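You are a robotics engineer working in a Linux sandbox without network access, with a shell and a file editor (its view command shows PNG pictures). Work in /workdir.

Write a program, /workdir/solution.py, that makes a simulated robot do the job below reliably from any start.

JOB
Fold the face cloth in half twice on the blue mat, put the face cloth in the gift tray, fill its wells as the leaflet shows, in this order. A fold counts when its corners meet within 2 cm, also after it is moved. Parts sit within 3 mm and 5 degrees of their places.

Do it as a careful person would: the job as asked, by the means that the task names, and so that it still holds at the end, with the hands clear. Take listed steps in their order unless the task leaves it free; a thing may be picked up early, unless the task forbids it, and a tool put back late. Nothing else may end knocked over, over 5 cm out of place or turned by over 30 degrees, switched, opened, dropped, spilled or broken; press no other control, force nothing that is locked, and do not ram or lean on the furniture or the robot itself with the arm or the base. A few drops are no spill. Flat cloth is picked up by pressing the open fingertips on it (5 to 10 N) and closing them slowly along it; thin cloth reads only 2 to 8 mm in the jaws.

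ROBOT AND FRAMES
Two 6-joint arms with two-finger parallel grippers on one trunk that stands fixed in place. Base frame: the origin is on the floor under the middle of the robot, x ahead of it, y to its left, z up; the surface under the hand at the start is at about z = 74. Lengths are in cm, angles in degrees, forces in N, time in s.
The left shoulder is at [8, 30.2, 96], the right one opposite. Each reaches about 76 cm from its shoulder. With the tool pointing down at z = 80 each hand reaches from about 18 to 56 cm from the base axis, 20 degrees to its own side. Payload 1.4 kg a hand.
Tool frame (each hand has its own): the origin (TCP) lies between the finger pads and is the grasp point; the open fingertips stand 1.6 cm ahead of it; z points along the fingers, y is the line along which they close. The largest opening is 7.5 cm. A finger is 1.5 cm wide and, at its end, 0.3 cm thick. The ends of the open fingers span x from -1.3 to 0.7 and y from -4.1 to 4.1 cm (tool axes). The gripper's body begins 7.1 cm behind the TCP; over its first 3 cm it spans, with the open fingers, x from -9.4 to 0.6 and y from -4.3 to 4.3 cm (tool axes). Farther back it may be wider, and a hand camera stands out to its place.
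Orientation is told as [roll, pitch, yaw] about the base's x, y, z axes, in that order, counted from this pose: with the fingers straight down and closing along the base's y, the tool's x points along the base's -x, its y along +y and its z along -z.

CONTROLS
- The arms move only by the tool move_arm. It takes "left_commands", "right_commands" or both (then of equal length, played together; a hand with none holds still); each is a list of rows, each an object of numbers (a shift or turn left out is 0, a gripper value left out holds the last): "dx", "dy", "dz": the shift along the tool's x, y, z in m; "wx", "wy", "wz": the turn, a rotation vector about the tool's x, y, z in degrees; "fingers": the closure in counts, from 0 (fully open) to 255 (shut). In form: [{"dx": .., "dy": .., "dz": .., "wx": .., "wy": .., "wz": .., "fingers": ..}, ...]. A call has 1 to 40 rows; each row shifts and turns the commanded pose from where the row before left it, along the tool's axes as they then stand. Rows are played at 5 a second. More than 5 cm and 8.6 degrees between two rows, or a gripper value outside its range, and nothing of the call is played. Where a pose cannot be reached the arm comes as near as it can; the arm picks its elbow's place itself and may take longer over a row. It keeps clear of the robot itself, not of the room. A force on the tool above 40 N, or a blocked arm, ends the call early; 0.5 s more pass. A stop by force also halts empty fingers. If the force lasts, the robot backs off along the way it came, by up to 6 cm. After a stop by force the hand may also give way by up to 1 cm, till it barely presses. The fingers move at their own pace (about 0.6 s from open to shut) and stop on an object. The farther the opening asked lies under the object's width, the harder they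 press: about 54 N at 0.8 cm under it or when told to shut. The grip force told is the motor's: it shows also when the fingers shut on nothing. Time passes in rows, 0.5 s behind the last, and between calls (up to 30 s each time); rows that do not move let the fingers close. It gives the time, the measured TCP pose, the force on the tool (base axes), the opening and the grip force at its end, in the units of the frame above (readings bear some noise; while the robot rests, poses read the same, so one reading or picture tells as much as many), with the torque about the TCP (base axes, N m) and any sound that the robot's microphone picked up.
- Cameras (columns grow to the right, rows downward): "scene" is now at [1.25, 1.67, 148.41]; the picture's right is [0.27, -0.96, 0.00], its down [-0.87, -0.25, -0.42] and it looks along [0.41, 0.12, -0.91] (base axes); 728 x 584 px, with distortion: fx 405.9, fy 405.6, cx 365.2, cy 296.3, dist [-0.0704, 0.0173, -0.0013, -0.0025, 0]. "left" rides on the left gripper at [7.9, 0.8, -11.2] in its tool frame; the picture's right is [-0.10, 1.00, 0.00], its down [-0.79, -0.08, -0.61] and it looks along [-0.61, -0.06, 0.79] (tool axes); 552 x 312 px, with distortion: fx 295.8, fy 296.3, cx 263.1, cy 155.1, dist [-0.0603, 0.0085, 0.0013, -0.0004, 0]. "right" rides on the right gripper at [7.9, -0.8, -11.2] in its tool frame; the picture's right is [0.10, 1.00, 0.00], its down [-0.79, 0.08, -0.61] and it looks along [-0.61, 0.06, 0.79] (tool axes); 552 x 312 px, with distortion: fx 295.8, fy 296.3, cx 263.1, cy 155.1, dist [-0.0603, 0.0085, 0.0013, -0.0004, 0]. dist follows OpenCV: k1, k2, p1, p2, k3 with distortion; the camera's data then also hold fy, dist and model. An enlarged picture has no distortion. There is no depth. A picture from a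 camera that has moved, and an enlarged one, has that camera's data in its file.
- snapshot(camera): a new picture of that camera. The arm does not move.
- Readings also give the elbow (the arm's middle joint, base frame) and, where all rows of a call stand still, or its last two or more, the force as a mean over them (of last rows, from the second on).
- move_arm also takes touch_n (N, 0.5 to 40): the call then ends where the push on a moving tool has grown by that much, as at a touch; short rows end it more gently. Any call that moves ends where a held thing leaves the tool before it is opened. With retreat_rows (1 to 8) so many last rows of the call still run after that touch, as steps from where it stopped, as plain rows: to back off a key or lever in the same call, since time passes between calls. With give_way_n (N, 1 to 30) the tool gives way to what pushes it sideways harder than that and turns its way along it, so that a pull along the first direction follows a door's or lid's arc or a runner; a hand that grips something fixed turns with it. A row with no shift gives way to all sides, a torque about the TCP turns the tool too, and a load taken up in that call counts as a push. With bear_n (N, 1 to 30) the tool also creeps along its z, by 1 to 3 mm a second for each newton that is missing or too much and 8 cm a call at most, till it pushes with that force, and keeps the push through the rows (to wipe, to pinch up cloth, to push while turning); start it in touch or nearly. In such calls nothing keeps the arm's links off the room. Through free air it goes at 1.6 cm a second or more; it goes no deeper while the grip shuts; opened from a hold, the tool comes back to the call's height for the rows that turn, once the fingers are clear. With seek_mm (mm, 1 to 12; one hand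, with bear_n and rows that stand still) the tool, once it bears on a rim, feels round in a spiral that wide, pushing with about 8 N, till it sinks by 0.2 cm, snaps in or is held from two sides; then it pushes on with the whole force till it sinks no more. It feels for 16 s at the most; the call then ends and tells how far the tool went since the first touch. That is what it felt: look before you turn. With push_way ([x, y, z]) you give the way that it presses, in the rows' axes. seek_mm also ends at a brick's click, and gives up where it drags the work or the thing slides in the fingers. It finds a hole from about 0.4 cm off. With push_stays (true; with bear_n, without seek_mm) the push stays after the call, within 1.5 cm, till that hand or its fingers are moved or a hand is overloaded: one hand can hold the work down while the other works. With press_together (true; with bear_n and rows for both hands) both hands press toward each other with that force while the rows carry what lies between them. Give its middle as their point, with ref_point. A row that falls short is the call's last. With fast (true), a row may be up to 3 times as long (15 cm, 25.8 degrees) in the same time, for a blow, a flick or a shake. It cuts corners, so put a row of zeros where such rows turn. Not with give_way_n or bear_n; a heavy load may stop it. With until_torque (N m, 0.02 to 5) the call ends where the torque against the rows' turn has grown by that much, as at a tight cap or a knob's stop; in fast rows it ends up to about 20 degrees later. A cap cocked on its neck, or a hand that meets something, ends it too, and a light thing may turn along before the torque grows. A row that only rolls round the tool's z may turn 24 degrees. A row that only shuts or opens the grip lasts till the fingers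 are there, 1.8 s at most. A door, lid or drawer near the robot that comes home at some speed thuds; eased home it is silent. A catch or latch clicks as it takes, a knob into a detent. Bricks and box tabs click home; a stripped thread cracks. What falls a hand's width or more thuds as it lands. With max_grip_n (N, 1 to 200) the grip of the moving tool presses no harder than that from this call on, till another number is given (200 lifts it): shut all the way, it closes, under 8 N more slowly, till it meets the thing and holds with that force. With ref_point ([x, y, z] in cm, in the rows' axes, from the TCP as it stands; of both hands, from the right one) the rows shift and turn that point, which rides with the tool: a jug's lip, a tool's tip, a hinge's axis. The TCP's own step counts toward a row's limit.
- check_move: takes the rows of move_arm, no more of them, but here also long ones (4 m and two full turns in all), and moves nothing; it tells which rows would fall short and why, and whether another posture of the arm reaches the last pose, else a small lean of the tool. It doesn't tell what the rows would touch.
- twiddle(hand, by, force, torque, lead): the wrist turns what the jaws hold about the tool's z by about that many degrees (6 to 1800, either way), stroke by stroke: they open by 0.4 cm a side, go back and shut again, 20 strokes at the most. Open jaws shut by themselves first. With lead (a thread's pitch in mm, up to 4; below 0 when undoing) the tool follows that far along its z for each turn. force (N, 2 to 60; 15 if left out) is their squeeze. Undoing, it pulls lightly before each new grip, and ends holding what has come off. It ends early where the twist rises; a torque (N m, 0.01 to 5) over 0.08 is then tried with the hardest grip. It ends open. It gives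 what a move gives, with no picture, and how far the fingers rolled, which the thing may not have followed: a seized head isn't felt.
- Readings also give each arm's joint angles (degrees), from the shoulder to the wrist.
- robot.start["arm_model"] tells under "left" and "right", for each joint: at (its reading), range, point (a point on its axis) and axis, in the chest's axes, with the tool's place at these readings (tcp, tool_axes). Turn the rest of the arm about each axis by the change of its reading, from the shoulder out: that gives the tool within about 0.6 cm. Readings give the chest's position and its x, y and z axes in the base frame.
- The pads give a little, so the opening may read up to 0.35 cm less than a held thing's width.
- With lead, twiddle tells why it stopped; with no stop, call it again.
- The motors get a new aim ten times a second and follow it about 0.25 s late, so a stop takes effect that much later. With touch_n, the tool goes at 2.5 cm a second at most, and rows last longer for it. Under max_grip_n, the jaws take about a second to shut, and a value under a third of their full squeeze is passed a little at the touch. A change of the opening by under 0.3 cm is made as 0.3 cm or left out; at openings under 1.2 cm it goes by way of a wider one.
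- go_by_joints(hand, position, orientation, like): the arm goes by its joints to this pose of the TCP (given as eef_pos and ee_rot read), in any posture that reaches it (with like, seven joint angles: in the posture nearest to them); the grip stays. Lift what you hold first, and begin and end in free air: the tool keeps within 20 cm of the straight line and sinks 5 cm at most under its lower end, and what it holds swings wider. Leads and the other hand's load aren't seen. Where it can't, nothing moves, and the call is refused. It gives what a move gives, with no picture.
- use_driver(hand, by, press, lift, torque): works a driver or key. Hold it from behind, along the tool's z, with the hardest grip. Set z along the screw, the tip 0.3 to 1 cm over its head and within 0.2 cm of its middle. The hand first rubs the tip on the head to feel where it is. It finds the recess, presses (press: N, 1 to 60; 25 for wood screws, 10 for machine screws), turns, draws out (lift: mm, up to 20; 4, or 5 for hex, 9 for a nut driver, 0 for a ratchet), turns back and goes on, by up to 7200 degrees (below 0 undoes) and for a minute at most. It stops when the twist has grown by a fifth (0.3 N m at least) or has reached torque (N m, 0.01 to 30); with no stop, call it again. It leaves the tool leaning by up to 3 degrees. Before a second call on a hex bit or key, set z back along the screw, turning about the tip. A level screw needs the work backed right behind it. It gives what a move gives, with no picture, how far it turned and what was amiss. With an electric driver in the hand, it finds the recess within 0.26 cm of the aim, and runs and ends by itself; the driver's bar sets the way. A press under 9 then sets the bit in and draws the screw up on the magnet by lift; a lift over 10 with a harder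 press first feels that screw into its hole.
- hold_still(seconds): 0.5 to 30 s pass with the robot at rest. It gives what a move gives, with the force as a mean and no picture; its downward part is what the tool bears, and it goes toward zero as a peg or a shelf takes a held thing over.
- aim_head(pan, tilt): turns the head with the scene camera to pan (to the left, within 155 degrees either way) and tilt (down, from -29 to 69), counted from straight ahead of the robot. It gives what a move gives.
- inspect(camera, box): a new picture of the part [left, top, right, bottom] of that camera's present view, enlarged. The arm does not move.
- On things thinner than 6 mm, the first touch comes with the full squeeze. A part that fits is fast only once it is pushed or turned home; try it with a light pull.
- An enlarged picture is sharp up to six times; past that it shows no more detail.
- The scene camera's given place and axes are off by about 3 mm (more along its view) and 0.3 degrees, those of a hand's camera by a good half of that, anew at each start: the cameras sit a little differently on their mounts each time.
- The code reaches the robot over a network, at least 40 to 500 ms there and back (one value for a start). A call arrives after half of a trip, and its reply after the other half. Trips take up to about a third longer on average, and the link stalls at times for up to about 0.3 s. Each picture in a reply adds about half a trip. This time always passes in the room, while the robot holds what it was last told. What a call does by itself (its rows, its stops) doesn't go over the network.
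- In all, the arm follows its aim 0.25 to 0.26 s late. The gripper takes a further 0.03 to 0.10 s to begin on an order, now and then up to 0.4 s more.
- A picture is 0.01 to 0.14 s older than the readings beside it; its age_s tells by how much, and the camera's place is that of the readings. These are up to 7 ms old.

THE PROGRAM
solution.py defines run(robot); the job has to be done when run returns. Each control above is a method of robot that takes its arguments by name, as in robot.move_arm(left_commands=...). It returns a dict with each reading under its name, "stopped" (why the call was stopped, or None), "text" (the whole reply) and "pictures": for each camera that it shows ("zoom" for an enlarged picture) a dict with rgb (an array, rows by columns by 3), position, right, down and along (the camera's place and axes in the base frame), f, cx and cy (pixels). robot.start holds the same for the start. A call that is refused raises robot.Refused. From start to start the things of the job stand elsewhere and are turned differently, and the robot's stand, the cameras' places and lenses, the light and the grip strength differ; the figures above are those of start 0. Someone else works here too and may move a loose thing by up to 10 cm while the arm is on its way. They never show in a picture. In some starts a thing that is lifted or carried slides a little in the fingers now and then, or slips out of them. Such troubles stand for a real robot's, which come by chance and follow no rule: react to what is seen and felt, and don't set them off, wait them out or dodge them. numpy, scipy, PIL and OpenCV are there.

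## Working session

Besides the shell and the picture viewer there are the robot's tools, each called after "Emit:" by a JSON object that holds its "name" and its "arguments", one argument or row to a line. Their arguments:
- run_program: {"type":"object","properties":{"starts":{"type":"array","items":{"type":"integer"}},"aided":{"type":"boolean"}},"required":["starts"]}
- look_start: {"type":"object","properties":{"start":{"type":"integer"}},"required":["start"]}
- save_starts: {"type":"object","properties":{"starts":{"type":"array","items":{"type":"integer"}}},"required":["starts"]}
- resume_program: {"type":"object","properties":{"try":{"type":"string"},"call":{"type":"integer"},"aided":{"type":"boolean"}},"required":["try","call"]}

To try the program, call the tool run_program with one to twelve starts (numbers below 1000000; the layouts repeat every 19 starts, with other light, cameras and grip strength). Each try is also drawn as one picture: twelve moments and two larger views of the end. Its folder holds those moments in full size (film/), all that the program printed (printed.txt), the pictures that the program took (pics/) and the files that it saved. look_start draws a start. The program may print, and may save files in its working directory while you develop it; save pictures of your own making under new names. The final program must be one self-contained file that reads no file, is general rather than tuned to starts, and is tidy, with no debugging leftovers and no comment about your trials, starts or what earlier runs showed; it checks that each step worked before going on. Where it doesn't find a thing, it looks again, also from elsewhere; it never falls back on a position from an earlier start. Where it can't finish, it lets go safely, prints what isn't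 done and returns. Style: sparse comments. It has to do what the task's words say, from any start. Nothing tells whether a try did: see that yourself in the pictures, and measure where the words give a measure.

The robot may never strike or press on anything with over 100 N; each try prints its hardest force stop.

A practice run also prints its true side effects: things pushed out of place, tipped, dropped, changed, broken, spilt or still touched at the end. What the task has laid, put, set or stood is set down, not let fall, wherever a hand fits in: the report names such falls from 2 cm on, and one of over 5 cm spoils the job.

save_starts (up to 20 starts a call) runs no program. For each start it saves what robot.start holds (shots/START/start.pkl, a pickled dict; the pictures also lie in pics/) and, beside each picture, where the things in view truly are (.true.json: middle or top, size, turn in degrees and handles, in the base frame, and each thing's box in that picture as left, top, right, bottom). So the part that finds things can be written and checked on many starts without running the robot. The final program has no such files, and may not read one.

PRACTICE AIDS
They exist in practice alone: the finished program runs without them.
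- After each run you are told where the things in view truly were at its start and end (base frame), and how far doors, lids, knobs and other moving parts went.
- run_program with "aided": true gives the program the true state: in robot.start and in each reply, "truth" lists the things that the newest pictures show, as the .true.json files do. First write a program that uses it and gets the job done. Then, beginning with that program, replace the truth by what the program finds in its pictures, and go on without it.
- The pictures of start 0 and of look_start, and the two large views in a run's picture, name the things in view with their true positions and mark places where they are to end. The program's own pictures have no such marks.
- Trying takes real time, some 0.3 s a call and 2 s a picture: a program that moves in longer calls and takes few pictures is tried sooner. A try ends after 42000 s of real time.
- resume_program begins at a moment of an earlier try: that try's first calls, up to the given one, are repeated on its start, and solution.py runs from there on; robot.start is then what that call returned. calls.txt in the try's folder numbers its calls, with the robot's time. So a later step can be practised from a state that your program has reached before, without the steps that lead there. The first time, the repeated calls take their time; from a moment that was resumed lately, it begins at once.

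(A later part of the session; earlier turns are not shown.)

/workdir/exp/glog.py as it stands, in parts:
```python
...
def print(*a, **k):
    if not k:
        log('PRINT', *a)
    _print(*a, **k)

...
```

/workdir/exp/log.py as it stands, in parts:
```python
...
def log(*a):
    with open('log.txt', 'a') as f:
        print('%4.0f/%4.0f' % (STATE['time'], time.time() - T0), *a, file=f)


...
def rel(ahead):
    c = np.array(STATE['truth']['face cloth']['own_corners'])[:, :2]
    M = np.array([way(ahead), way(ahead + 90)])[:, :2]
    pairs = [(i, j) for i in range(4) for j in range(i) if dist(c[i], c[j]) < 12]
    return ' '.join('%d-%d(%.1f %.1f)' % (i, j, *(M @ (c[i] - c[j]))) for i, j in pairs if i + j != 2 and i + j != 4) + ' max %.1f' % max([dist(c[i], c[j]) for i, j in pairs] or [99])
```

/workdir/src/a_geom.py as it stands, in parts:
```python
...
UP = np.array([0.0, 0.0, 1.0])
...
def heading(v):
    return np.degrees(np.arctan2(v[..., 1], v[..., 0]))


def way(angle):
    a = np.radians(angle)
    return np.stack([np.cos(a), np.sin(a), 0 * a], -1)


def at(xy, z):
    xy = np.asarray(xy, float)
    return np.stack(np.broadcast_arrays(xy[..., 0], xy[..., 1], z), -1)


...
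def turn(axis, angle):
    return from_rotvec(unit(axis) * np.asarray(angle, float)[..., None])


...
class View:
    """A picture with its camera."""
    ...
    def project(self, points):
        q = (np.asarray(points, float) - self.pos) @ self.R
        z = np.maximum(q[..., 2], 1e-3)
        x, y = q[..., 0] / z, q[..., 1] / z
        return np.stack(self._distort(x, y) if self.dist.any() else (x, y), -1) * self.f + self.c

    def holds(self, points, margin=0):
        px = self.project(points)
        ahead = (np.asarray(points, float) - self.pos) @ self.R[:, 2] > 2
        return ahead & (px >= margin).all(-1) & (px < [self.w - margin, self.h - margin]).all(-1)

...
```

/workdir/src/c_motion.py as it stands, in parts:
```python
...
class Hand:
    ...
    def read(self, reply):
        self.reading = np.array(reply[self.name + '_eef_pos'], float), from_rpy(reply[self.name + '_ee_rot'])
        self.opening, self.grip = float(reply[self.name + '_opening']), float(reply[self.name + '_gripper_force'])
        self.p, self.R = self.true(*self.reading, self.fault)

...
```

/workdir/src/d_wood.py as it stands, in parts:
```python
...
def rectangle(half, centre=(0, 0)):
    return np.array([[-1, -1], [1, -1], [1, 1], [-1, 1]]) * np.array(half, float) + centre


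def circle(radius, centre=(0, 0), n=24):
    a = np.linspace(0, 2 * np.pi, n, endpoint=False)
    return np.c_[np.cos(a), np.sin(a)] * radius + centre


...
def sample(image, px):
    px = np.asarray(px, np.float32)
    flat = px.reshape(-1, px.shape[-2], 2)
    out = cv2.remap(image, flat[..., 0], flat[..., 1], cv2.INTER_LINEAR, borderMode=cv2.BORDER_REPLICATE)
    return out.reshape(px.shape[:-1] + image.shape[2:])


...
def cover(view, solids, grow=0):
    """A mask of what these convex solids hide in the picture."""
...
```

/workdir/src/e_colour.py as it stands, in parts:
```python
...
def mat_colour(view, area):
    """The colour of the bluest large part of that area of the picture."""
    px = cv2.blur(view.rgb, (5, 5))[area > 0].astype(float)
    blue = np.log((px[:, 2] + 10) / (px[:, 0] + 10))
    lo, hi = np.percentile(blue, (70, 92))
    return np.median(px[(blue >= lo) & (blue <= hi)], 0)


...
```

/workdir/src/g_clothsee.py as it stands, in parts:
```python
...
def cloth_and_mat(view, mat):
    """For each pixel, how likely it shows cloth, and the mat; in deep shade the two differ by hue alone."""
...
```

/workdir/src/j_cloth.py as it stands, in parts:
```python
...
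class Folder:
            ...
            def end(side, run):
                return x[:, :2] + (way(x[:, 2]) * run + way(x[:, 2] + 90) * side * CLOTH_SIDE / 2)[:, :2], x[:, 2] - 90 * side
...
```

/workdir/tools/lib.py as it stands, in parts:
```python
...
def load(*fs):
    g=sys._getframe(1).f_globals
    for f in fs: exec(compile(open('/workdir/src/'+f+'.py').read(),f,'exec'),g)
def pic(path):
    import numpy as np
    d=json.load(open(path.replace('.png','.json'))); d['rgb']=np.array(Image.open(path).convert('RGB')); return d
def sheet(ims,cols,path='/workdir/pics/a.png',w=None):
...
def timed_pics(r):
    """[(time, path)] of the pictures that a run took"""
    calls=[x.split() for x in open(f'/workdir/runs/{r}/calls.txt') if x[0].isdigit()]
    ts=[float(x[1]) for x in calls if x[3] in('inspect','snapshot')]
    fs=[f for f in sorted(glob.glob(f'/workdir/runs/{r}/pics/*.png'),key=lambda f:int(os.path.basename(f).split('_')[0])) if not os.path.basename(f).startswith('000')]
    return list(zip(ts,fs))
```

View /workdir/pics/a.png

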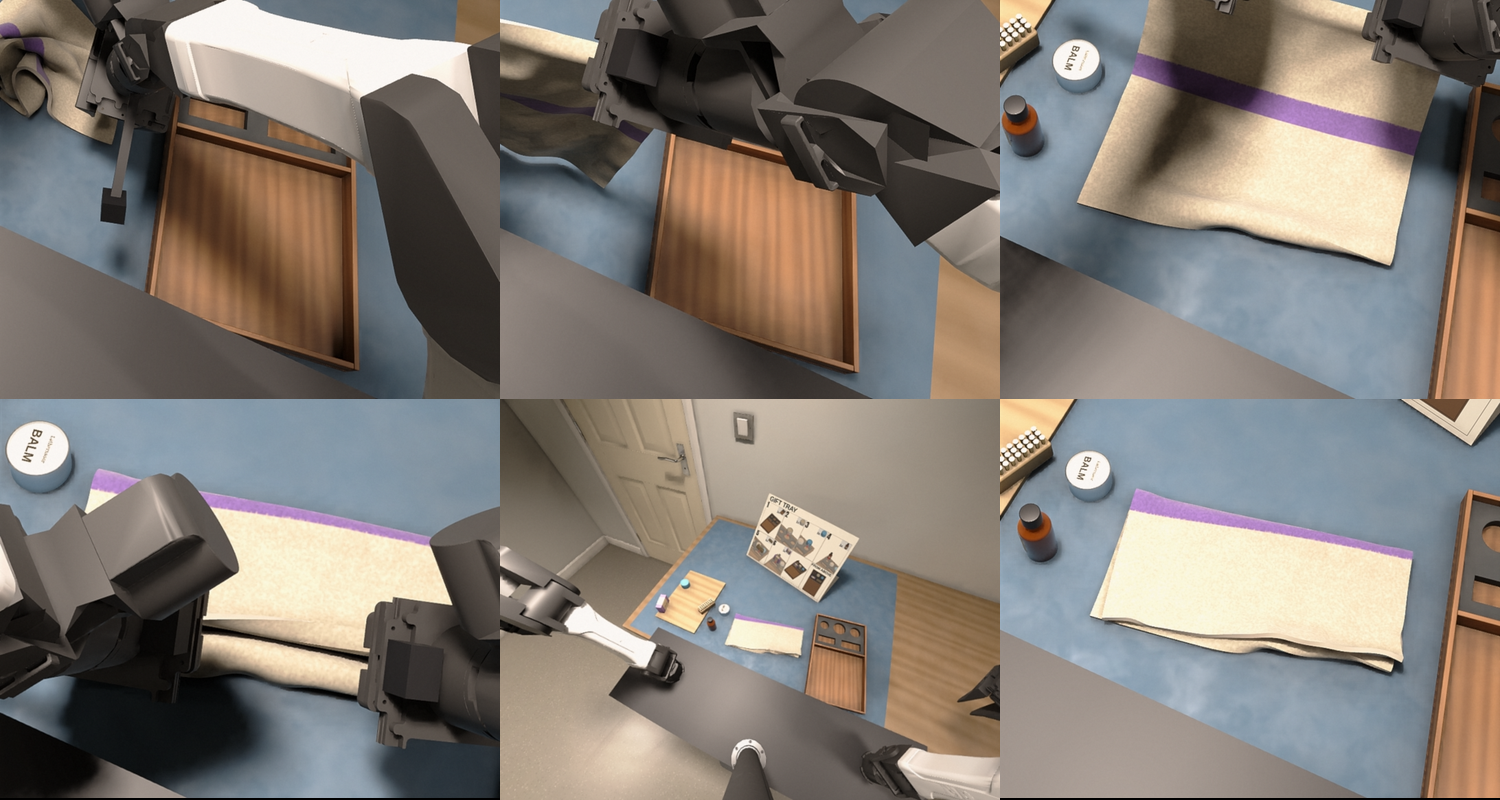

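```bash
cd /workdir; cat > tools/t43.py <<'E'
exec(open('/workdir/tools/t9.py').read().split("if __name__")[0]); load('g_clothsee')
import re,ast
C=lambda l:(lambda m:np.array(ast.literal_eval(m.group(0))) if m else None)(re.search(r'\[\[[-\d.,\[\]]+\]\]',l))
for r in sys.argv[1:]:
    L=open(f'runs/{r}/log.txt').read().split('\n')
    for i,l in enumerate(L):
        if '< plan_spread' in l:
            m=re.search(r'array\(\[([-\d. ,]+)\]\), np.float64\(([-\d.]+)\)',l);o=np.array([float(x) for x in m[1].split(',')]);a=float(m[2]);M=turn(UP,a)[:2,:2]
        if '> laid_corners' in l:
            k=max(j for j in range(i) if '> tray_moved' in L[j]);h=C(L[k-1]);c=C(L[i-1])
            seen=np.array([[float(x) for x in p.split()] for p in re.findall(r'\[([-\d. ]+)\]',L[i+1])])
            t=float(l.split('/')[0]);ps=[f for x,f in timed_pics(r) if abs(x-t-.5)<1.3 and 'zoom' in f]
            s=''
            if ps and len(seen):
                v=View(pic(ps[0]));v0=View(pic(sorted(glob.glob(f'runs/{r}/pics/*scene.png'))[1]));mat=mat_colour(v0,cover(v0,[at(rectangle((18,35),(42,20)),74)]))
                cl,mt=cloth_and_mat(v,mat);out=-way(heading(seen[1]-seen[0])-90)
                runs,steps=np.linspace(.05,.95,10),np.arange(-2,2,.05)
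                px=v.project(at(seen[0]+runs[:,None,None]*(seen[1]-seen[0])+steps[:,None]*out[:2],74.6))
                s=(sample(cl.astype(np.float32),px)>.4).sum(1)*.05-2
            print(r[4:],'hang',((h[[1,0],:2]-o)@M)[:,0],h[[1,0],2]-74,'laid',((c[[1,0],:2]-o)@M)[:,0],'seen',((seen-o)@M)[:,0] if len(seen) else L[i+1],s)
E
python3 tools/t43.py $(ls runs | grep -E '^02[678]' | grep -v start72)
```

```text
start57 hang [-5.2 -1. ] [2.4 3.7] laid [-3.2 -1.4] seen [-3.1 -1.3] [0.1 0.2 0.2 0.1 0.2 0.3 0.3 0.2 0.1 0.1]
start58 hang [-4.4 -1.3] [2.8 3.5] laid [-3.2 -1.7] seen [-2.8 -1.4] [0.2 0.4 0.3 0.2 0.2 0.2 0.2 0.1 0.1 0. ]
start59 hang [-4.6 -2.7] [2.2 4.1] laid [-4.5 -1.8] seen [-4.2 -1.6] [0.1 0.2 0.2 0.2 0.4 0.4 0.4 0.1 0.1 0.1]
start60 hang [-2.9 -1.4] [2.5 4. ] laid [-2.7 -1.6] seen [-2.7 -1.3] [0.1 0.2 0.2 0.1 0.1 0.1 0.2 0.2 0.2 0.1]
start61 hang [-3.3 -1.5] [3.1 3.8] laid [-2.  -1.1] seen [-2.4 -1.5] [ 0.1  0.1  0.1 -0.1  0.1  0.1  0.1  0.1  0.1  0.1]
start62 hang [-4.  -3.2] [3.3 3.6] laid [-3.1 -2.8] seen [-2.9 -2.7] [0.2 0.1 0.1 0.1 0.2 0.2 0.2 0.1 0.1 0.1]
start63 hang [-2.9 -0.3] [2.9 3.4] laid [-2.6 -2.2] seen [-2.7 -2.3] [0.1 0.2 0.1 0.1 0.1 0.1 0.2 0.1 0.2 0.1]
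start64 hang [-5.3 -0.9] [3.2 3.3] laid [-2.3 -2.8] seen [-2.  -2.5] [ 0.1  0.1  0.1 -0.   0.1  0.1  0.1  0.1  0.1  0.1]
start65 hang [-4.1 -1.7] [2.5 3.6] laid [-3.1 -2.6] seen [-2.9 -2.3] [0.1 0.2 0.1 0.1 0.4 0.4 0.4 0.2 0.1 0.1]
start66 hang [-3.5 -1.3] [2.7 3.1] laid [-2.5 -2.8] seen [-2.7 -2.9] [0.1 0.2 0.2 0.3 0.5 0.5 0.4 0.2 0.1 0.1]
start67 hang [-2.6 -1.8] [2.5 3.6] laid [-4.2 -2.3] seen [-4.  -2.1] [0.1 0.1 0.1 0.1 0.3 0.2 0.2 0.2 0.1 0.1]
start68 hang [-3.2 -2.9] [2.7 3.5] laid [-2.8 -1.5] seen [-3.3 -2. ] [0.1 0.2 0.2 0.2 0.4 0.5 0.4 0.3 0.2 0.1]
start69 hang [-6.1 -2.1] [2.4 3.4] laid [-4.  -2.3] seen [-3.9 -2.4] [0.1 0.2 0.3 0.3 0.5 0.5 0.4 0.3 0.1 0.1]
start70 hang [-5.8 -3.6] [2.6 3.5] laid [-2.5 -0.9] seen [-2.6 -1.1] [ 0.1  0.1  0.1  0.   0.   0.1  0.1 -0.   0.1  0.1]
start71 hang [-4.9 -0.6] [2.5 3.7] laid [-3.6 -3. ] seen [-4.2 -3.5] [0.1 0.2 0.2 0.2 0.4 0.4 0.4 0.2 0.2 0.1]
start73 hang [-4.5 -1.9] [3.4 3. ] laid [-3.  -3.2] seen [-2.7 -2.9] [0.2 0.2 0.2 0.4 0.4 0.4 0.4 0.2 0.2 0.1]
start74 hang [-4.9 -0.5] [2.7 2.7] laid [-4.3 -3. ] seen [-4.  -2.8] [0.1 0.3 0.4 0.4 0.5 0.4 0.3 0.2 0.1 0.1]
start75 hang [-4.5 -1.3] [3.  4.2] laid [-3.6 -2.6] seen [-3.5 -2.6] [0.2 0.2 0.1 0.  0.1 0.1 0.1 0.1 0.1 0.1]
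start76 hang [-5.2 -1.1] [2.4 3.5] laid [-3.6 -2.4] seen [-3.3 -2.1] [0.1 0.1 0.1 0.  0.2 0.2 0.2 0.1 0.1 0.1]
start77 hang [-3.8 -1.9] [2.9 3.7] laid [-2.6 -2. ] seen [-2.6 -1.9] [0.1 0.2 0.2 0.  0.1 0.1 0.2 0.1 0.1 0.1]
start78 hang [-4.  -2.3] [2.9 3.9] laid [-4.4 -2.6] seen [-4.2 -2.4] [0.1 0.1 0.1 0.1 0.3 0.4 0.3 0.2 0.1 0.1]
start79 hang [-2.6 -1.9] [2.4 4.2] laid [-3.1 -2.7] seen [-3.5 -2.9] [0.1 0.1 0.1 0.1 0.3 0.4 0.4 0.2 0.2 0.1]
start80 hang [-2.7 -0.3] [3.  3.5] laid [ 1.2 -4.2] seen [-1.6 -4.6] [ 0.  -0.2 -0.2 -0.1 -0.4 -0.3  0.5  0.6  0.4  0.2]
```

```bash
cd /workdir; python3 tools/f3.py $(ls runs | grep -E '^028' | grep -v -E 'start(72|80)') | grep -v transfer | cut -c1-110; cat tools/f2.py | head -30
```

```text
028_start69 1
  fold_once       0.0  0.0 0.4 ||  1.4  1.0 2.0 |-0.8-26.0 1.8 |-0.0-27.0 0.3  max 28.1
  fold_twice     -0.0 -0.2 0.4 ||  0.7  0.7 0.9 | 1.5  2.0 1.9 |-4.7-15.6 0.3  max 18.7
    mishap the folded cloth does not lie square
    mishap the folded cloth does not lie square
  end tin [53.8  -0.0 -0.2 0.4 ||  0.7  0.7 0.9 | 1.5  2.0 1.9 |-4.7-15.6 0.3  max 18.7
028_start70 1
  fold_once       0.0  0.0 0.4 ||  0.6  1.1 1.5 |-1.5-26.4 1.4 | 0.0-27.7 0.3  max 28.7
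  fold_twice     -0.1 -0.4 0.4 ||  0.3  0.9 0.8 | 1.0  1.7 1.5 | 2.3  0.5 2.6  max 2.4
  after 1 7.0     1.3  0.2 0.3 ||  0.6  0.8 0.8 | 1.3  1.8 1.4 | 2.1  0.5 2.4  max 2.2
  after 1 4.2     2.2  0.5 0.3 ||  0.2  0.4 0.7 | 1.0  1.5 1.3 | 1.4  0.2 2.3  max 1.8
  end tin [32.9   2.2  0.5 0.3 ||  0.2  0.4 0.7 | 1.0  1.5 1.3 | 1.4  0.2 2.3  max 1.8
028_start71 1
  fold_once       0.0  0.0 0.4 ||  1.1  0.9 1.9 |-0.6-26.4 1.6 |-0.0-27.4 0.3  max 28.3
  fold_twice      0.1  0.1 0.4 ||  0.7  1.0 0.9 | 0.8  1.3 1.6 | 1.2 -0.2 3.0  max 1.6
  after 0 4.2     0.6  0.3 0.3 ||  0.1  0.8 0.8 | 0.2  1.2 1.5 | 0.4 -0.1 2.6  max 1.3
  after 0 7.0     0.9  0.5 0.3 ||  0.2  0.7 0.8 |-0.2  1.2 1.3 |-0.3 -0.2 2.0  max 1.4
  end tin [38.3   0.9  0.5 0.3 ||  0.2  0.7 0.8 |-0.2  1.2 1.3 |-0.3 -0.2 2.0  max 1.4
028_start73 1
  fold_once       0.0  0.0 0.3 ||  0.2  0.6 2.1 |-0.8-27.0 1.8 |-0.0-27.5 0.3  max 28.2
  fold_twice      0.0  0.0 0.3 || -0.3  0.7 1.0 |-0.6  0.8 2.2 | 0.1 -0.7 3.0  max 1.7
  after 0 7.0     0.6  0.6 0.3 ||  0.7  0.4 0.9 |-0.6  0.4 1.7 |-0.3 -0.8 2.0  max 1.6
  after 1 7.0     1.0  1.3 0.3 ||  0.3  0.0 0.9 |-0.8 -0.0 1.4 |-0.6 -1.5 1.8  max 1.8
  end tin [28.3   1.0  1.3 0.3 ||  0.3  0.0 0.9 |-0.8 -0.0 1.4 |-0.6 -1.5 1.8  max 1.8
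028_start74 1
  fold_once       0.0  0.0 0.4 ||  0.6  1.0 2.0 |-0.8-26.3 1.6 |-0.0-27.5 0.3  max 28.5
  fold_twice     -0.1 -0.4 0.3 ||  0.2  0.8 0.7 |-0.1  3.2 0.9 | 0.4  2.5 1.7  max 3.2
  after 1 7.0     0.4  0.1 0.3 ||  0.4  0.5 0.6 |-0.2  2.7 0.6 |-0.1  1.8 1.4  max 2.7
  after 0 7.0     0.2  0.4 0.3 ||  1.2  0.5 0.7 |-0.1  2.5 0.5 | 0.2  1.3 1.4  max 2.5
  end tin [37.8   0.2  0.4 0.3 ||  1.2  0.5 0.7 |-0.1  2.5 0.5 | 0.2  1.3 1.4  max 2.5
028_start75 1
  fold_once       0.0  0.0 0.3 || -0.1  0.6 1.9 |-1.1-26.7 1.7 |-0.0-27.5 0.3  max 28.1
  fold_twice     -0.0 -0.2 0.3 || -0.4  0.5 0.9 | 0.3  1.6 1.7 | 1.3 -0.2 3.2  max 2.1
  after 0 4.2     1.8  0.2 0.3 || -1.0  0.0 0.3 |-1.1  1.2 1.8 |-0.6 -0.2 3.5  max 1.7
  after 1 4.2     1.2  0.2 0.3 || -0.8 -0.1 0.7 |-0.8  0.7 1.4 |-0.5 -0.8 2.4  max 1.5
  end tin [43.2   1.2  0.2 0.3 || -0.8 -0.1 0.7 |-0.8  0.7 1.4 |-0.5 -0.8 2.4  max 1.5
028_start76 1
  fold_once       0.0  0.0 0.4 ||  0.8  1.3 1.9 |-1.1-26.4 1.7 | 0.0-27.6 0.3  max 28.8
  fold_twice     -0.2 -0.6 0.4 ||  0.4  1.2 0.9 | 0.6  2.9 1.7 | 1.5  1.5 2.9  max 2.9
  after 0 7.0    -0.6 -0.6 0.3 ||  0.0  0.5 0.8 | 0.0  2.2 1.5 | 0.6  0.9 2.3  max 2.2
  after 1 7.0     3.0 -0.6 0.3 || -3.2  0.5 1.0 |-3.3  2.1 2.1 |-3.0  0.8 2.8  max 3.9
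  end tin [43.    3.0 -0.6 0.3 || -3.2  0.5 1.0 |-3.3  2.1 2.1 |-3.0  0.8 2.8  max 3.9
028_start77 1
  fold_once       0.0  0.0 0.4 ||  0.0  0.8 1.4 |-0.9-26.8 1.4 | 0.0-27.5 0.3  max 28.3
  fold_twice      0.0  0.0 0.3 || -0.2  0.6 0.8 | 0.6  1.6 2.1 | 1.2 -0.3 3.2  max 2.0
  after 1 7.0    -0.7 -1.1 0.3 ||  0.0  0.5 0.7 | 0.6  1.8 1.5 | 0.4  0.1 2.3  max 1.9
  after 0 7.0    -0.9 -1.8 0.3 || -0.1  0.7 0.7 | 0.3  2.0 1.5 | 0.2  0.3 2.0  max 2.0
  end tin [29.3  -0.9 -1.8 0.3 || -0.1  0.7 0.7 | 0.3  2.0 1.5 | 0.2  0.3 2.0  max 2.0
028_start78 1
  fold_once       0.0  0.0 0.4 ||  0.7  1.1 1.8 |-0.9-26.4 1.5 | 0.0-27.5 0.3  max 28.6
  fold_twice      0.0  0.0 0.3 ||  0.4  1.0 0.8 |-0.4  1.5 1.4 | 0.4  0.1 2.8  max 1.5
  after 0 4.2    -0.0  0.4 0.3 ||  0.5  0.9 0.7 |-0.6  0.9 1.3 |-0.3 -0.2 2.4  max 1.3
  after 1 4.2     0.2  0.4 0.3 ||  0.2  0.7 0.7 |-0.9  0.7 0.9 |-0.8 -0.6 2.1  max 1.7
  end tin [34.3   0.2  0.4 0.3 ||  0.2  0.7 0.7 |-0.9  0.7 0.9 |-0.8 -0.6 2.1  max 1.7
028_start79 1
  fold_once       0.0  0.0 0.3 ||  0.3  1.3 1.6 |-1.3-26.3 1.5 | 0.0-27.3 0.3  max 28.6
  fold_twice      0.0  0.0 0.4 ||  0.1  1.2 0.7 | 1.1  2.1 1.3 | 2.1  0.9 2.6  max 2.4
  after 1 4.2     0.7 -0.0 0.3 || -0.3  1.1 0.7 | 0.1  1.7 1.6 | 1.0  0.8 2.4  max 1.7
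  after 0 4.2     0.8  0.1 0.3 ||  0.2  1.5 0.6 | 0.2  1.8 1.4 | 0.6  0.5 2.4  max 1.8
  end tin [24.7   0.8  0.1 0.3 ||  0.2  1.5 0.6 | 0.2  1.8 1.4 | 0.6  0.5 2.4  max 1.8
"""second fold in the frame of the stationary bottom corner: a ahead, o outward (overshoot +)"""
import sys,re,ast,numpy as np
C=lambda l:(lambda m:np.array(ast.literal_eval(m.group(0))) if m else None)(re.search(r'\[\[[-\d.,\[\]]+\]\]',l))
for run in sys.argv[1:]:
    L=open(f'/workdir/runs/{run}/log.txt').read().split('\n')
    i=[k for k,l in enumerate(L) if '== fold_once' in l][0];j=[k for k,l in enumerate(L) if '== fold_twice' in l][0]
    side=int(re.search(r't7\d\.\d (-?1) ',L[i]).group(1));order=[1,2,3,0] if side>0 else [0,3,2,1]
    c=C(L[i])[order];e=(c[0]-c[3])[:2];e/=np.linalg.norm(e);M=np.array([np.array([-e[1],e[0]])*side,e]);o=c[0,:2]
    f=lambda p:'%5.1f%6.1f'%tuple(M@(np.array(p[:2])-o))+(' %3.1f'%(p[2]-74) if len(p)>2 else '')
    print(run,side)
    for l in L[i:j+1]:
        c=C(l);hs=' '.join('%s(%s) F%s o%s'%(m[0],f([float(x) for x in m[1].split()]),m[2],m[3]) for m in re.findall(r'([lr])\[([-\d. ]+)\] e\[[^\]]*\] Fz(-?\d+) o([\d.]+)',l))
        if '< quad' in l: print('  quad',*['(%s)'%f([float(x) for x in p.split()]) for p in re.findall(r'\[([-\d. ]+)\]',l)])
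        elif c is not None and (not hs or 'bear' in l or 'o0.' in hs or 'o4.' in hs): print(' ',re.match(r'\s*(\S+ ?\w*)',l[10:]).group(1)[:8].ljust(8),' |'.join(f(p) for p in c[order]),hs)
```

```bash
cd /workdir; cat > tools/t44.py <<'E'
"""fold 2 table in the scene camera's frame"""
import sys,re,ast,numpy as np
np.set_printoptions(precision=2,suppress=True,linewidth=200)
C=lambda l:(lambda m:np.array(ast.literal_eval(m.group(0))) if m else None)(re.search(r'\[\[[-\d.,\[\]]+\]\]',l))
N=lambda l:np.array([[float(x) for x in p.split()] for p in re.findall(r'\[([-\d. ]+)\]',l)])
H=lambda l:np.array([float(x) for x in re.search(r' [lr]\[([-\d. ]+)\] e',l)[1].split()])
for run in sys.argv[1:]:
    L=open(f'/workdir/runs/{run}/log.txt').read().split('\n')
    try: i=[k for k,l in enumerate(L) if '== fold_once' in l][0];j=[k for k,l in enumerate(L) if '== fold_twice' in l][0]
    except IndexError: continue
    side=int(re.search(r't7\d\.\d (-?1) ',L[i]).group(1));order=[1,2,3,0] if side>0 else [0,3,2,1]
    k=max(k for k in range(i) if '< laid_corners' in L[k]);seen=N(L[k]);true=C(L[k-2])[[1,0],:2];off=(seen-true).mean(0)
    c=C(L[i])[order];e=(c[0]-c[3])[:2];e/=np.linalg.norm(e);M=np.array([np.array([-e[1],e[0]])*side,e]);o=c[0,:2]
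    T=lambda p:(np.array(p)[...,:2]-o)@M.T
    S=lambda p:T(np.array(p)[...,:2]-off)
    q=S(N([l for l in L[i:j] if '< quad' in l][-1]))[::side]
    k=max(k for k in range(i,j) if 'max_grip_n' in L[k]);land=S(H(L[k-1]));pin=S(H(L[k]));op=float(re.search(r' o([\d.]+) ',L[k])[1]);cp=T(C(L[k])[order])
    k2=min(k for k in range(k,j) if ' o4.' in L[k]);rel=S(H(L[k2-1]));cr=T(C(L[k2-1])[order]);end=T(C(L[j])[order]);c=T(c)
    mid=lambda c,a,b:(c[a]+c[b])/2
    err=mid(end,2,3)-mid(end,0,1);sh=cp[0,1]
    print(run[4:],side,'laid',S(seen)[::side].ravel()-np.r_[c[0],c[3]],'d%.1f'%c[1,1],'qR%.2f'%(mid(q,0,1)[1]-mid(c,0,1)[1]),'pin a%.1f m%.1f sh%.1f op%.2f'%(pin[0],pin[1]-sh-c[3,1],sh,op),
      '| rel %.1f da%.1f'%(rel[1],rel[0]-pin[0]),'| pred %.2f'%(rel[1]+pin[1]+27.5-2*sh),'e %.1f A %.1f'%tuple((end[3]-end[0])[::-1]),'mid o%.2f a%.2f'%tuple(err[::-1]),'S%.1f'%(end[2,1]-end[3,1]+end[1,1]-end[0,1]))
E
python3 tools/t44.py $(ls runs | grep -E '^02[78]')
```

```text
start69 1 laid [ 2.27  0.46 -0.14  0.16] d1.0 qR-0.02 pin a2.8 m3.5 sh-0.2 op0.43 | rel -2.6 da1.2 | pred 1.60 e -15.6 A -4.7 mid o-7.12 a-1.99 S18.3
start70 1 laid [ 0.24 -0.17 -0.05 -0.05] d1.1 qR-0.05 pin a2.5 m3.8 sh-0.4 op0.84 | rel -2.5 da1.3 | pred 1.52 e 0.5 A 2.3 mid o0.70 a1.55 S2.1
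start71 1 laid [ 0.75  0.12  0.45 -0.07] d0.9 qR0.11 pin a2.7 m3.5 sh0.1 op0.78 | rel -2.6 da1.9 | pred 0.83 e -0.2 A 1.2 mid o0.03 a0.65 S2.5
start73 1 laid [-0.09 -0.11  0.51 -0.03] d0.6 qR0.16 pin a2.7 m3.7 sh0.0 op0.90 | rel -2.9 da0.6 | pred 0.77 e -0.7 A 0.1 mid o-0.27 a-0.12 S2.2
start74 1 laid [ 0.95 -0.08 -0.04  0.1 ] d1.0 qR-0.13 pin a2.8 m3.8 sh-0.4 op0.69 | rel -2.9 da0.8 | pred 1.28 e 2.5 A 0.4 mid o2.45 a0.05 S1.5
start75 1 laid [ 0.15 -0.04  0.17  0.06] d0.6 qR0.14 pin a2.9 m3.6 sh-0.2 op0.78 | rel -2.9 da1.1 | pred 0.91 e -0.2 A 1.3 mid o0.43 a0.98 S2.3
start76 1 laid [ 0.5  -0.08  0.    0.05] d1.3 qR-0.01 pin a2.7 m3.6 sh-0.6 op1.06 | rel -2.5 da1.0 | pred 1.63 e 1.5 A 1.5 mid o1.60 a0.85 S2.5
start77 1 laid [-0.15 -0.05  0.55 -0.05] d0.8 qR0.15 pin a2.8 m3.6 sh-0.1 op1.02 | rel -2.6 da1.0 | pred 1.00 e -0.3 A 1.2 mid o0.35 a1.00 S2.5
start78 1 laid [ 0.71 -0.01  0.1   0.01] d1.1 qR0.04 pin a2.8 m3.5 sh0.0 op0.75 | rel -2.6 da1.4 | pred 0.85 e 0.1 A 0.4 mid o0.33 a-0.19 S2.3
start79 1 laid [ 0.3   0.09  0.4  -0.11] d1.3 qR0.22 pin a2.6 m3.4 sh0.0 op0.78 | rel -2.3 da1.0 | pred 1.28 e 0.9 A 2.1 mid o0.87 a1.57 S2.4
```

```bash
cd /workdir; cat > tools/t45.py <<'E'
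exec(open('/workdir/tools/t9.py').read().split("if __name__")[0])
import re,ast
C=lambda l:(lambda m:np.array(ast.literal_eval(m.group(0))) if m else None)(re.search(r'\[\[[-\d.,\[\]]+\]\]',l))
ims=[]
for r in sys.argv[2:]:
    l=[l for l in open(f'runs/{r}/log.txt') if sys.argv[1] in l][0];t=float(l.split('/')[0]);c=C(l)
    best=None
    for x,f in timed_pics(r):
        if x>t-.6 and 'zoom' in f:
            v=View(pic(f))
            if v.holds(c).all() and v.f[0]>1300: break
    im=v.rgb.copy()
    for i,q in enumerate(v.project(c)): cv2.circle(im,tuple(q.round().astype(int)),3,(255,0,0),-1);cv2.putText(im,str(i),tuple(q.round().astype(int)+4),0,.5,(0,0,0))
    cv2.putText(im,r[-2:],(5,20),0,.7,(0,0,0),2);ims.append(im)
sheet(ims,3,w=500)
E
python3 tools/t45.py '== fold_twice' 028_start{70,79,74,71,73,76,75,77,78}
```

```text
(no output)
```

View /workdir/pics/a.png

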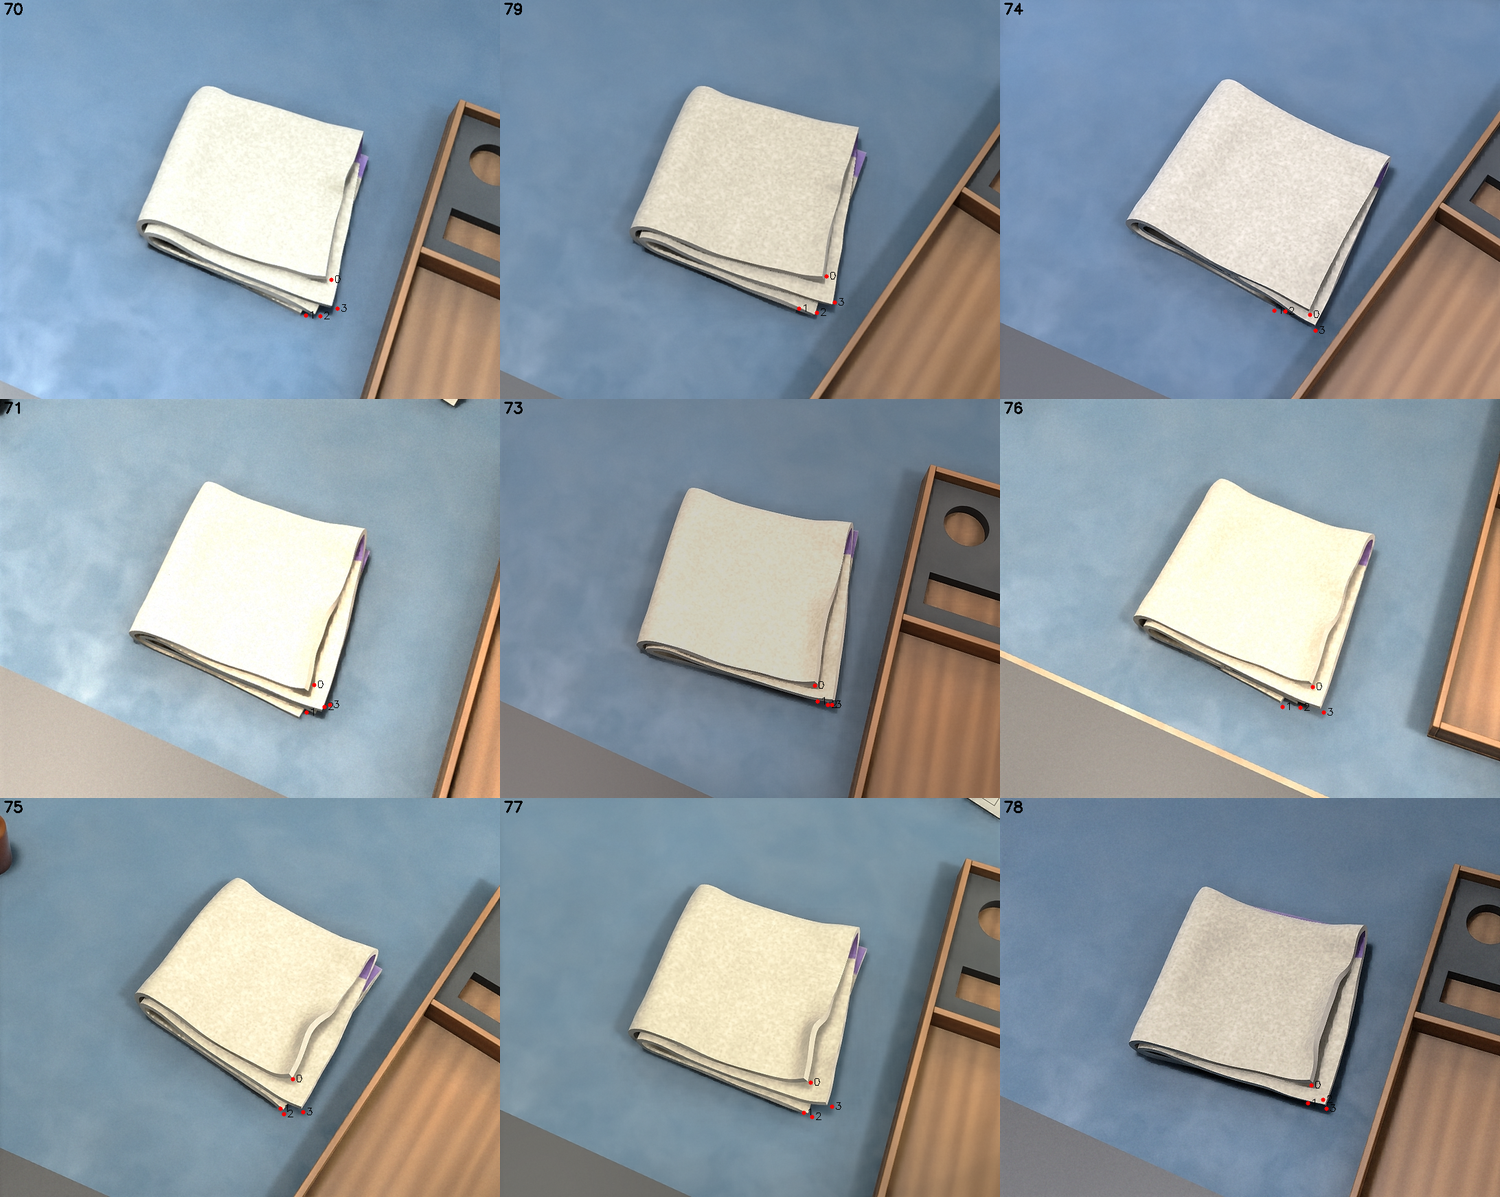

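```bash
cd /workdir; python3 tools/f2.py 028_start{70,79,71,78,74} | cut -c1-130
```

```text
028_start70 1
  == fold_   0.0   0.0 0.4 |  0.6   1.1 1.5 | -1.5 -26.4 1.4 |  0.0 -27.7 0.3 
  quad (  0.3   0.6) ( 13.8  -0.5) ( 12.6 -28.2) ( -1.4 -27.7)
  1r         0.0   0.0 0.4 |  0.6   1.1 1.5 | -1.5 -26.4 1.4 |  0.0 -27.7 0.3 l(-36.9 -64.6 24.5) F2 o4.37
  20r        0.0   0.0 0.4 |  0.6   1.1 1.5 | -1.5 -26.4 1.4 |  0.0 -27.7 0.3 l(  2.0 -26.4 5.9) F1 o4.37
  1r         0.0   0.0 0.4 |  0.6   1.1 1.5 | -1.5 -26.4 1.4 |  0.0 -27.7 0.3 l(  1.8 -26.5 2.9) F1 o4.37
  1r         0.0   0.0 0.4 |  0.6   1.1 1.5 | -1.5 -26.4 1.4 |  0.0 -27.7 0.3 l(  2.0 -26.6 2.9) F-1 o4.37
  1r         0.0   0.0 0.4 |  0.6   1.1 1.5 | -1.5 -26.4 1.4 |  0.0 -27.7 0.3 l(  2.1 -26.7 3.1) F-2 o4.37
  7r bear_   0.0   0.0 0.4 |  0.6   1.1 1.5 | -1.5 -26.4 1.4 |  0.0 -27.7 0.3 l(  2.1 -26.6 2.7) F1 o4.37
  7r bear_   0.0   0.0 0.4 |  0.6   1.1 1.5 | -1.3 -26.4 1.5 |  0.0 -27.6 0.3 l(  2.1 -26.5 1.4) F11 o4.36
  10r max_  -0.1  -0.4 0.4 |  0.2   0.5 1.4 | -0.8 -24.3 3.5 |  0.5 -25.4 0.8 l(  2.3 -24.7 1.6) F11 o0.84
  1r        -0.1  -0.4 0.4 |  0.2   0.5 1.4 | -0.9 -24.4 4.6 |  0.6 -25.3 1.7 l(  2.2 -24.7 2.8) F-2 o0.70
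  20r       -0.1  -0.4 0.4 |  0.1   0.5 1.2 |  0.7  -1.0 5.7 |  2.0  -4.1 4.1 l(  3.8  -3.2 5.1) F-0 o0.68
  1r        -0.1  -0.4 0.4 |  0.1   0.5 1.2 |  0.6  -1.2 6.0 |  1.9  -4.3 4.4 l(  3.6  -3.2 5.4) F-1 o0.68
  1r        -0.1  -0.4 0.4 |  0.1   0.5 1.1 |  0.7  -0.9 5.3 |  2.0  -4.0 3.7 l(  3.6  -2.9 4.7) F1 o0.68
  1r        -0.1  -0.4 0.4 |  0.1   0.5 1.0 |  0.7   0.6 3.7 |  1.1  -3.8 3.6 l(  3.4  -3.0 4.5) F-1 o4.28
  11r       -0.1  -0.4 0.4 |  0.1   0.5 0.8 |  0.9   1.3 1.5 |  2.2   0.2 2.6 l(  3.8   3.7 10.3) F-0 o4.28
  32r       -0.1  -0.4 0.4 |  0.1   0.5 0.8 |  0.9   1.3 1.5 |  2.2   0.2 2.6 l(-37.4 -64.3 25.3) F-2 o4.28
  == fold_  -0.1  -0.4 0.4 |  0.1   0.5 0.8 |  0.9   1.3 1.5 |  2.2   0.2 2.6 
028_start79 1
  == fold_   0.0   0.0 0.3 |  0.3   1.3 1.6 | -1.3 -26.3 1.5 |  0.0 -27.3 0.3 
  quad (  0.1   0.9) ( 13.4   0.5) ( 12.8 -27.2) ( -1.2 -27.2)
  1r         0.0   0.0 0.3 |  0.3   1.3 1.6 | -1.3 -26.3 1.5 |  0.0 -27.3 0.3 l(-32.6 -61.5 24.8) F0 o4.37
  18r        0.0   0.0 0.3 |  0.3   1.3 1.6 | -1.3 -26.3 1.5 |  0.0 -27.3 0.3 l(  2.0 -26.0 5.8) F0 o4.37
  1r         0.0   0.0 0.3 |  0.3   1.3 1.6 | -1.3 -26.3 1.5 |  0.0 -27.3 0.3 l(  2.0 -26.0 3.2) F2 o4.37
  1r         0.0   0.0 0.3 |  0.3   1.3 1.6 | -1.3 -26.3 1.5 |  0.0 -27.3 0.3 l(  2.0 -25.9 3.0) F1 o4.37
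  1r         0.0   0.0 0.3 |  0.3   1.3 1.6 | -1.3 -26.3 1.5 |  0.0 -27.3 0.3 l(  2.2 -25.9 3.0) F-1 o4.37
  7r bear_   0.0   0.0 0.3 |  0.3   1.3 1.6 | -1.3 -26.3 1.5 |  0.0 -27.3 0.3 l(  2.1 -26.0 2.5) F1 o4.37
  7r bear_   0.0   0.0 0.3 |  0.3   1.3 1.6 | -1.2 -26.1 1.6 |  0.0 -27.3 0.3 l(  2.1 -26.0 1.2) F12 o4.37
  10r max_   0.0   0.0 0.4 |  0.3   1.2 1.5 | -0.5 -24.0 3.5 |  0.5 -24.8 0.9 l(  2.3 -24.1 1.4) F11 o0.78
  1r         0.0   0.0 0.4 |  0.3   1.2 1.5 | -0.6 -23.8 4.7 |  0.6 -24.3 2.0 l(  2.3 -24.0 2.7) F-3 o0.65
  20r        0.0   0.0 0.3 |  0.2   1.2 1.3 |  1.0  -1.0 6.6 |  1.9  -3.0 4.4 l(  3.4  -2.4 5.4) F0 o0.53
  1r         0.0   0.0 0.4 |  0.2   1.2 1.3 |  0.9  -1.4 6.5 |  1.8  -3.4 4.4 l(  3.3  -2.8 5.3) F-2 o0.53
  1r         0.0   0.0 0.4 |  0.1   1.2 1.1 |  0.8  -1.1 5.8 |  1.8  -3.2 3.7 l(  3.3  -2.5 4.5) F1 o0.53
  1r         0.0   0.0 0.4 |  0.1   1.2 1.0 |  0.6   0.8 4.3 |  1.0  -3.8 3.6 l(  3.3  -2.5 4.5) F-0 o4.34
  12r        0.0   0.0 0.4 |  0.1   1.2 0.7 |  1.1   2.1 1.3 |  2.1   0.9 2.6 l(  3.4   4.2 10.0) F-1 o4.34
  27r        0.0   0.0 0.4 |  0.1   1.2 0.7 |  1.1   2.1 1.3 |  2.1   0.9 2.6 l(-33.5 -61.1 25.0) F-1 o4.34
  == fold_   0.0   0.0 0.4 |  0.1   1.2 0.7 |  1.1   2.1 1.3 |  2.1   0.9 2.6 
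028_start71 1
  == fold_   0.0   0.0 0.4 |  1.1   0.9 1.9 | -0.6 -26.4 1.6 | -0.0 -27.4 0.3 
  quad ( -0.1   0.4) ( 13.2  -0.2) ( 12.8 -27.9) ( -1.0 -27.6)
  1r         0.0   0.0 0.4 |  1.1   0.9 1.9 | -0.6 -26.4 1.6 | -0.0 -27.4 0.3 l(-27.0 -60.0 24.9) F-2 o4.39
  18r        0.0   0.0 0.4 |  1.1   0.9 1.9 | -0.6 -26.4 1.6 | -0.0 -27.4 0.3 l(  2.7 -26.5 6.1) F1 o4.39
  1r         0.0   0.0 0.4 |  1.1   0.9 1.9 | -0.6 -26.4 1.6 | -0.0 -27.4 0.3 l(  2.7 -26.4 3.3) F1 o4.39
  1r         0.0   0.0 0.4 |  1.1   0.9 1.9 | -0.6 -26.4 1.6 | -0.0 -27.4 0.3 l(  2.9 -26.5 3.0) F-0 o4.39
  1r         0.0   0.0 0.4 |  1.1   0.9 1.9 | -0.6 -26.4 1.6 | -0.0 -27.4 0.3 l(  3.0 -26.4 3.0) F1 o4.39
  1r         0.0   0.0 0.4 |  1.1   0.9 1.9 | -0.6 -26.4 1.6 | -0.0 -27.4 0.3 l(  2.9 -26.4 3.1) F-1 o4.39
  7r bear_   0.0   0.0 0.4 |  1.1   0.9 1.9 | -0.6 -26.4 1.6 | -0.0 -27.4 0.3 l(  2.8 -26.4 2.1) F1 o4.39
  7r bear_   0.1  -0.0 0.4 |  1.1   0.9 1.9 | -0.7 -26.3 1.7 | -0.2 -27.3 0.3 l(  2.6 -26.3 1.6) F10 o4.37
  10r max_   0.1   0.1 0.4 |  1.2   1.0 1.8 | -0.9 -23.4 3.7 | -0.8 -24.8 0.9 l(  2.1 -24.3 1.7) F12 o0.78
  1r         0.1   0.1 0.4 |  1.2   1.0 1.9 | -0.5 -23.2 4.5 | -0.4 -24.6 1.5 l(  2.5 -24.3 2.7) F-2 o0.68
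  20r        0.1   0.1 0.4 |  0.9   1.1 1.6 |  2.0  -0.4 5.3 |  1.7  -3.8 3.4 l(  4.6  -3.2 4.8) F-0 o0.66
  1r         0.1   0.1 0.4 |  1.0   1.1 1.7 |  1.2  -0.9 6.1 |  1.2  -3.9 4.1 l(  4.1  -3.3 5.4) F-2 o0.66
  1r         0.1   0.1 0.4 |  1.0   1.1 1.7 |  1.3  -0.7 5.4 |  1.2  -3.7 3.5 l(  4.0  -3.0 4.6) F0 o0.66
  1r         0.1   0.1 0.4 |  1.0   1.1 1.7 |  1.1   0.4 4.3 |  1.4  -1.7 4.7 l(  4.0  -2.9 4.7) F0 o4.27
  11r        0.1   0.1 0.4 |  0.8   1.1 0.9 |  1.0   1.4 1.6 |  1.3  -0.1 3.0 l(  4.0   3.8 10.1) F-0 o4.27
  26r        0.1   0.1 0.4 |  0.8   1.1 0.9 |  1.0   1.4 1.6 |  1.3  -0.1 3.0 l(-27.5 -59.6 25.5) F-2 o4.27
  == fold_   0.1   0.1 0.4 |  0.8   1.1 0.9 |  1.0   1.4 1.6 |  1.3  -0.1 3.0 
028_start78 1
  == fold_   0.0   0.0 0.4 |  0.7   1.1 1.8 | -0.9 -26.4 1.5 |  0.0 -27.5 0.3 
  quad (  0.8   0.8) ( 13.9   0.2) ( 13.5 -27.5) ( -0.4 -27.0)
  1r         0.0   0.0 0.4 |  0.7   1.1 1.8 | -0.9 -26.4 1.5 |  0.0 -27.5 0.3 l(-22.5 -49.5 25.0) F-1 o4.37
  14r        0.0   0.0 0.4 |  0.7   1.1 1.8 | -0.9 -26.4 1.5 |  0.0 -27.5 0.3 l(  3.6 -25.9 5.9) F1 o4.37
  1r         0.0   0.0 0.4 |  0.7   1.1 1.8 | -0.9 -26.4 1.5 |  0.0 -27.5 0.3 l(  3.6 -25.9 3.2) F2 o4.37
  1r         0.0   0.0 0.4 |  0.7   1.1 1.8 | -0.9 -26.4 1.5 |  0.0 -27.5 0.3 l(  3.5 -26.0 3.0) F-2 o4.37
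  1r         0.0   0.0 0.4 |  0.7   1.1 1.8 | -0.9 -26.4 1.5 |  0.0 -27.5 0.3 l(  3.7 -26.0 3.1) F-1 o4.37
  7r bear_   0.0   0.0 0.4 |  0.7   1.1 1.8 | -0.9 -26.4 1.5 |  0.0 -27.5 0.3 l(  3.7 -26.0 2.1) F1 o4.37
  7r bear_   0.0   0.0 0.4 |  0.7   1.1 1.8 | -0.9 -26.4 1.5 | -0.0 -27.4 0.3 l(  3.6 -25.9 1.6) F12 o4.37
  10r max_   0.0   0.0 0.4 |  0.7   1.0 1.8 | -0.8 -24.9 4.1 |  0.0 -26.0 1.5 l(  3.0 -24.1 1.8) F10 o0.75
  1r         0.0  -0.1 0.4 |  0.7   0.9 1.7 | -0.6 -24.8 4.7 |  0.3 -26.0 2.0 l(  3.2 -24.1 2.6) F-1 o0.65
  20r        0.0   0.0 0.4 |  0.5   1.0 1.5 |  1.6  -0.3 6.1 |  2.2  -4.6 4.7 l(  5.4  -2.7 4.8) F1 o0.60
  1r         0.0   0.0 0.4 |  0.6   1.0 1.5 |  0.7  -1.0 6.6 |  1.5  -4.9 5.1 l(  4.7  -2.9 5.2) F-2 o0.60
  1r         0.0   0.0 0.4 |  0.6   1.0 1.5 |  0.5  -1.4 6.9 |  1.3  -5.0 5.4 l(  4.5  -3.1 5.4) F-1 o0.60
  1r         0.0   0.0 0.4 |  0.5   1.0 1.4 |  0.4  -1.1 6.3 |  1.3  -4.8 4.8 l(  4.4  -2.7 4.6) F1 o0.60
  1r         0.0   0.0 0.4 |  0.5   1.0 1.4 | -0.2   0.7 4.0 |  0.6  -1.2 4.6 l(  4.4  -2.7 4.6) F-0 o4.32
  12r        0.0   0.0 0.3 |  0.4   1.0 0.8 | -0.4   1.5 1.4 |  0.4   0.1 2.8 l(  4.5   4.1 10.1) F-1 o4.32
  22r        0.0   0.0 0.3 |  0.4   1.0 0.8 | -0.4   1.5 1.4 |  0.4   0.1 2.8 l(-22.6 -49.3 25.3) F-2 o4.32
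  == fold_   0.0   0.0 0.3 |  0.4   1.0 0.8 | -0.4   1.5 1.4 |  0.4   0.1 2.8 
028_start74 1
  == fold_   0.0   0.0 0.4 |  0.6   1.0 2.0 | -0.8 -26.3 1.6 | -0.0 -27.5 0.3 
  quad (  0.6   0.6) ( 13.7   0.1) ( 13.5 -27.4) ( -0.0 -26.8)
  1r         0.0   0.0 0.4 |  0.6   1.0 2.0 | -0.8 -26.3 1.6 | -0.0 -27.5 0.3 l(-32.8 -48.8 25.0) F1 o4.37
  17r        0.0   0.0 0.4 |  0.6   1.0 2.0 | -0.8 -26.3 1.6 | -0.0 -27.5 0.3 l(  3.3 -25.8 6.0) F2 o4.37
  1r         0.0   0.0 0.4 |  0.6   1.0 2.0 | -0.8 -26.3 1.6 | -0.0 -27.5 0.3 l(  3.4 -25.8 3.2) F2 o4.37
  1r         0.0   0.0 0.4 |  0.6   1.0 2.0 | -0.8 -26.3 1.6 | -0.0 -27.5 0.3 l(  3.2 -25.8 3.1) F1 o4.37
  7r bear_   0.0   0.0 0.4 |  0.6   1.0 2.0 | -0.7 -26.3 1.7 | -0.0 -27.5 0.3 l(  3.1 -25.8 2.5) F3 o4.37
  7r bear_   0.0   0.0 0.4 |  0.6   1.0 2.0 | -0.7 -26.3 1.7 | -0.0 -27.5 0.3 l(  3.2 -25.7 2.3) F11 o4.37
  10r max_  -0.1  -0.4 0.4 |  0.4   0.4 2.0 |  0.1 -26.1 1.9 |  0.9 -26.6 0.5 l(  3.1 -24.1 2.3) F13 o0.69
  1r        -0.1  -0.4 0.4 |  0.4   0.4 2.0 |  0.2 -25.8 2.6 |  1.1 -26.1 0.9 l(  3.2 -23.8 3.3) F-2 o0.67
  20r       -0.1  -0.3 0.4 |  0.3   0.4 1.8 |  0.5  -4.5 5.9 |  1.3  -5.5 4.3 l(  4.2  -2.6 5.9) F0 o0.66
  1r        -0.1  -0.4 0.4 |  0.2   0.4 1.7 |  0.5  -4.9 5.5 |  1.2  -5.9 3.9 l(  4.1  -2.8 5.4) F1 o0.66
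  1r        -0.1  -0.4 0.4 |  0.2   0.4 1.7 |  0.3  -5.2 5.4 |  1.0  -6.3 3.9 l(  3.9  -3.2 5.3) F-2 o0.64
  1r        -0.1  -0.3 0.4 |  0.1   0.4 1.6 |  0.2  -4.7 5.0 |  0.9  -6.0 3.5 l(  3.9  -2.9 4.6) F3 o0.64
  1r        -0.1  -0.3 0.4 |  0.1   0.4 1.6 | -0.1   0.7 5.5 |  0.6  -4.2 4.5 l(  4.0  -3.0 4.5) F0 o4.34
  11r       -0.1  -0.4 0.3 |  0.0   0.4 0.7 | -0.3   2.8 0.9 |  0.3   2.1 1.7 l(  3.8   3.7 9.9) F-2 o4.34
  22r       -0.1  -0.4 0.3 |  0.0   0.4 0.7 | -0.3   2.8 0.9 |  0.3   2.1 1.7 l(-32.7 -48.6 24.9) F0 o4.34
  == fold_  -0.1  -0.4 0.3 |  0.0   0.4 0.7 | -0.3   2.8 0.9 |  0.3   2.1 1.7 
```

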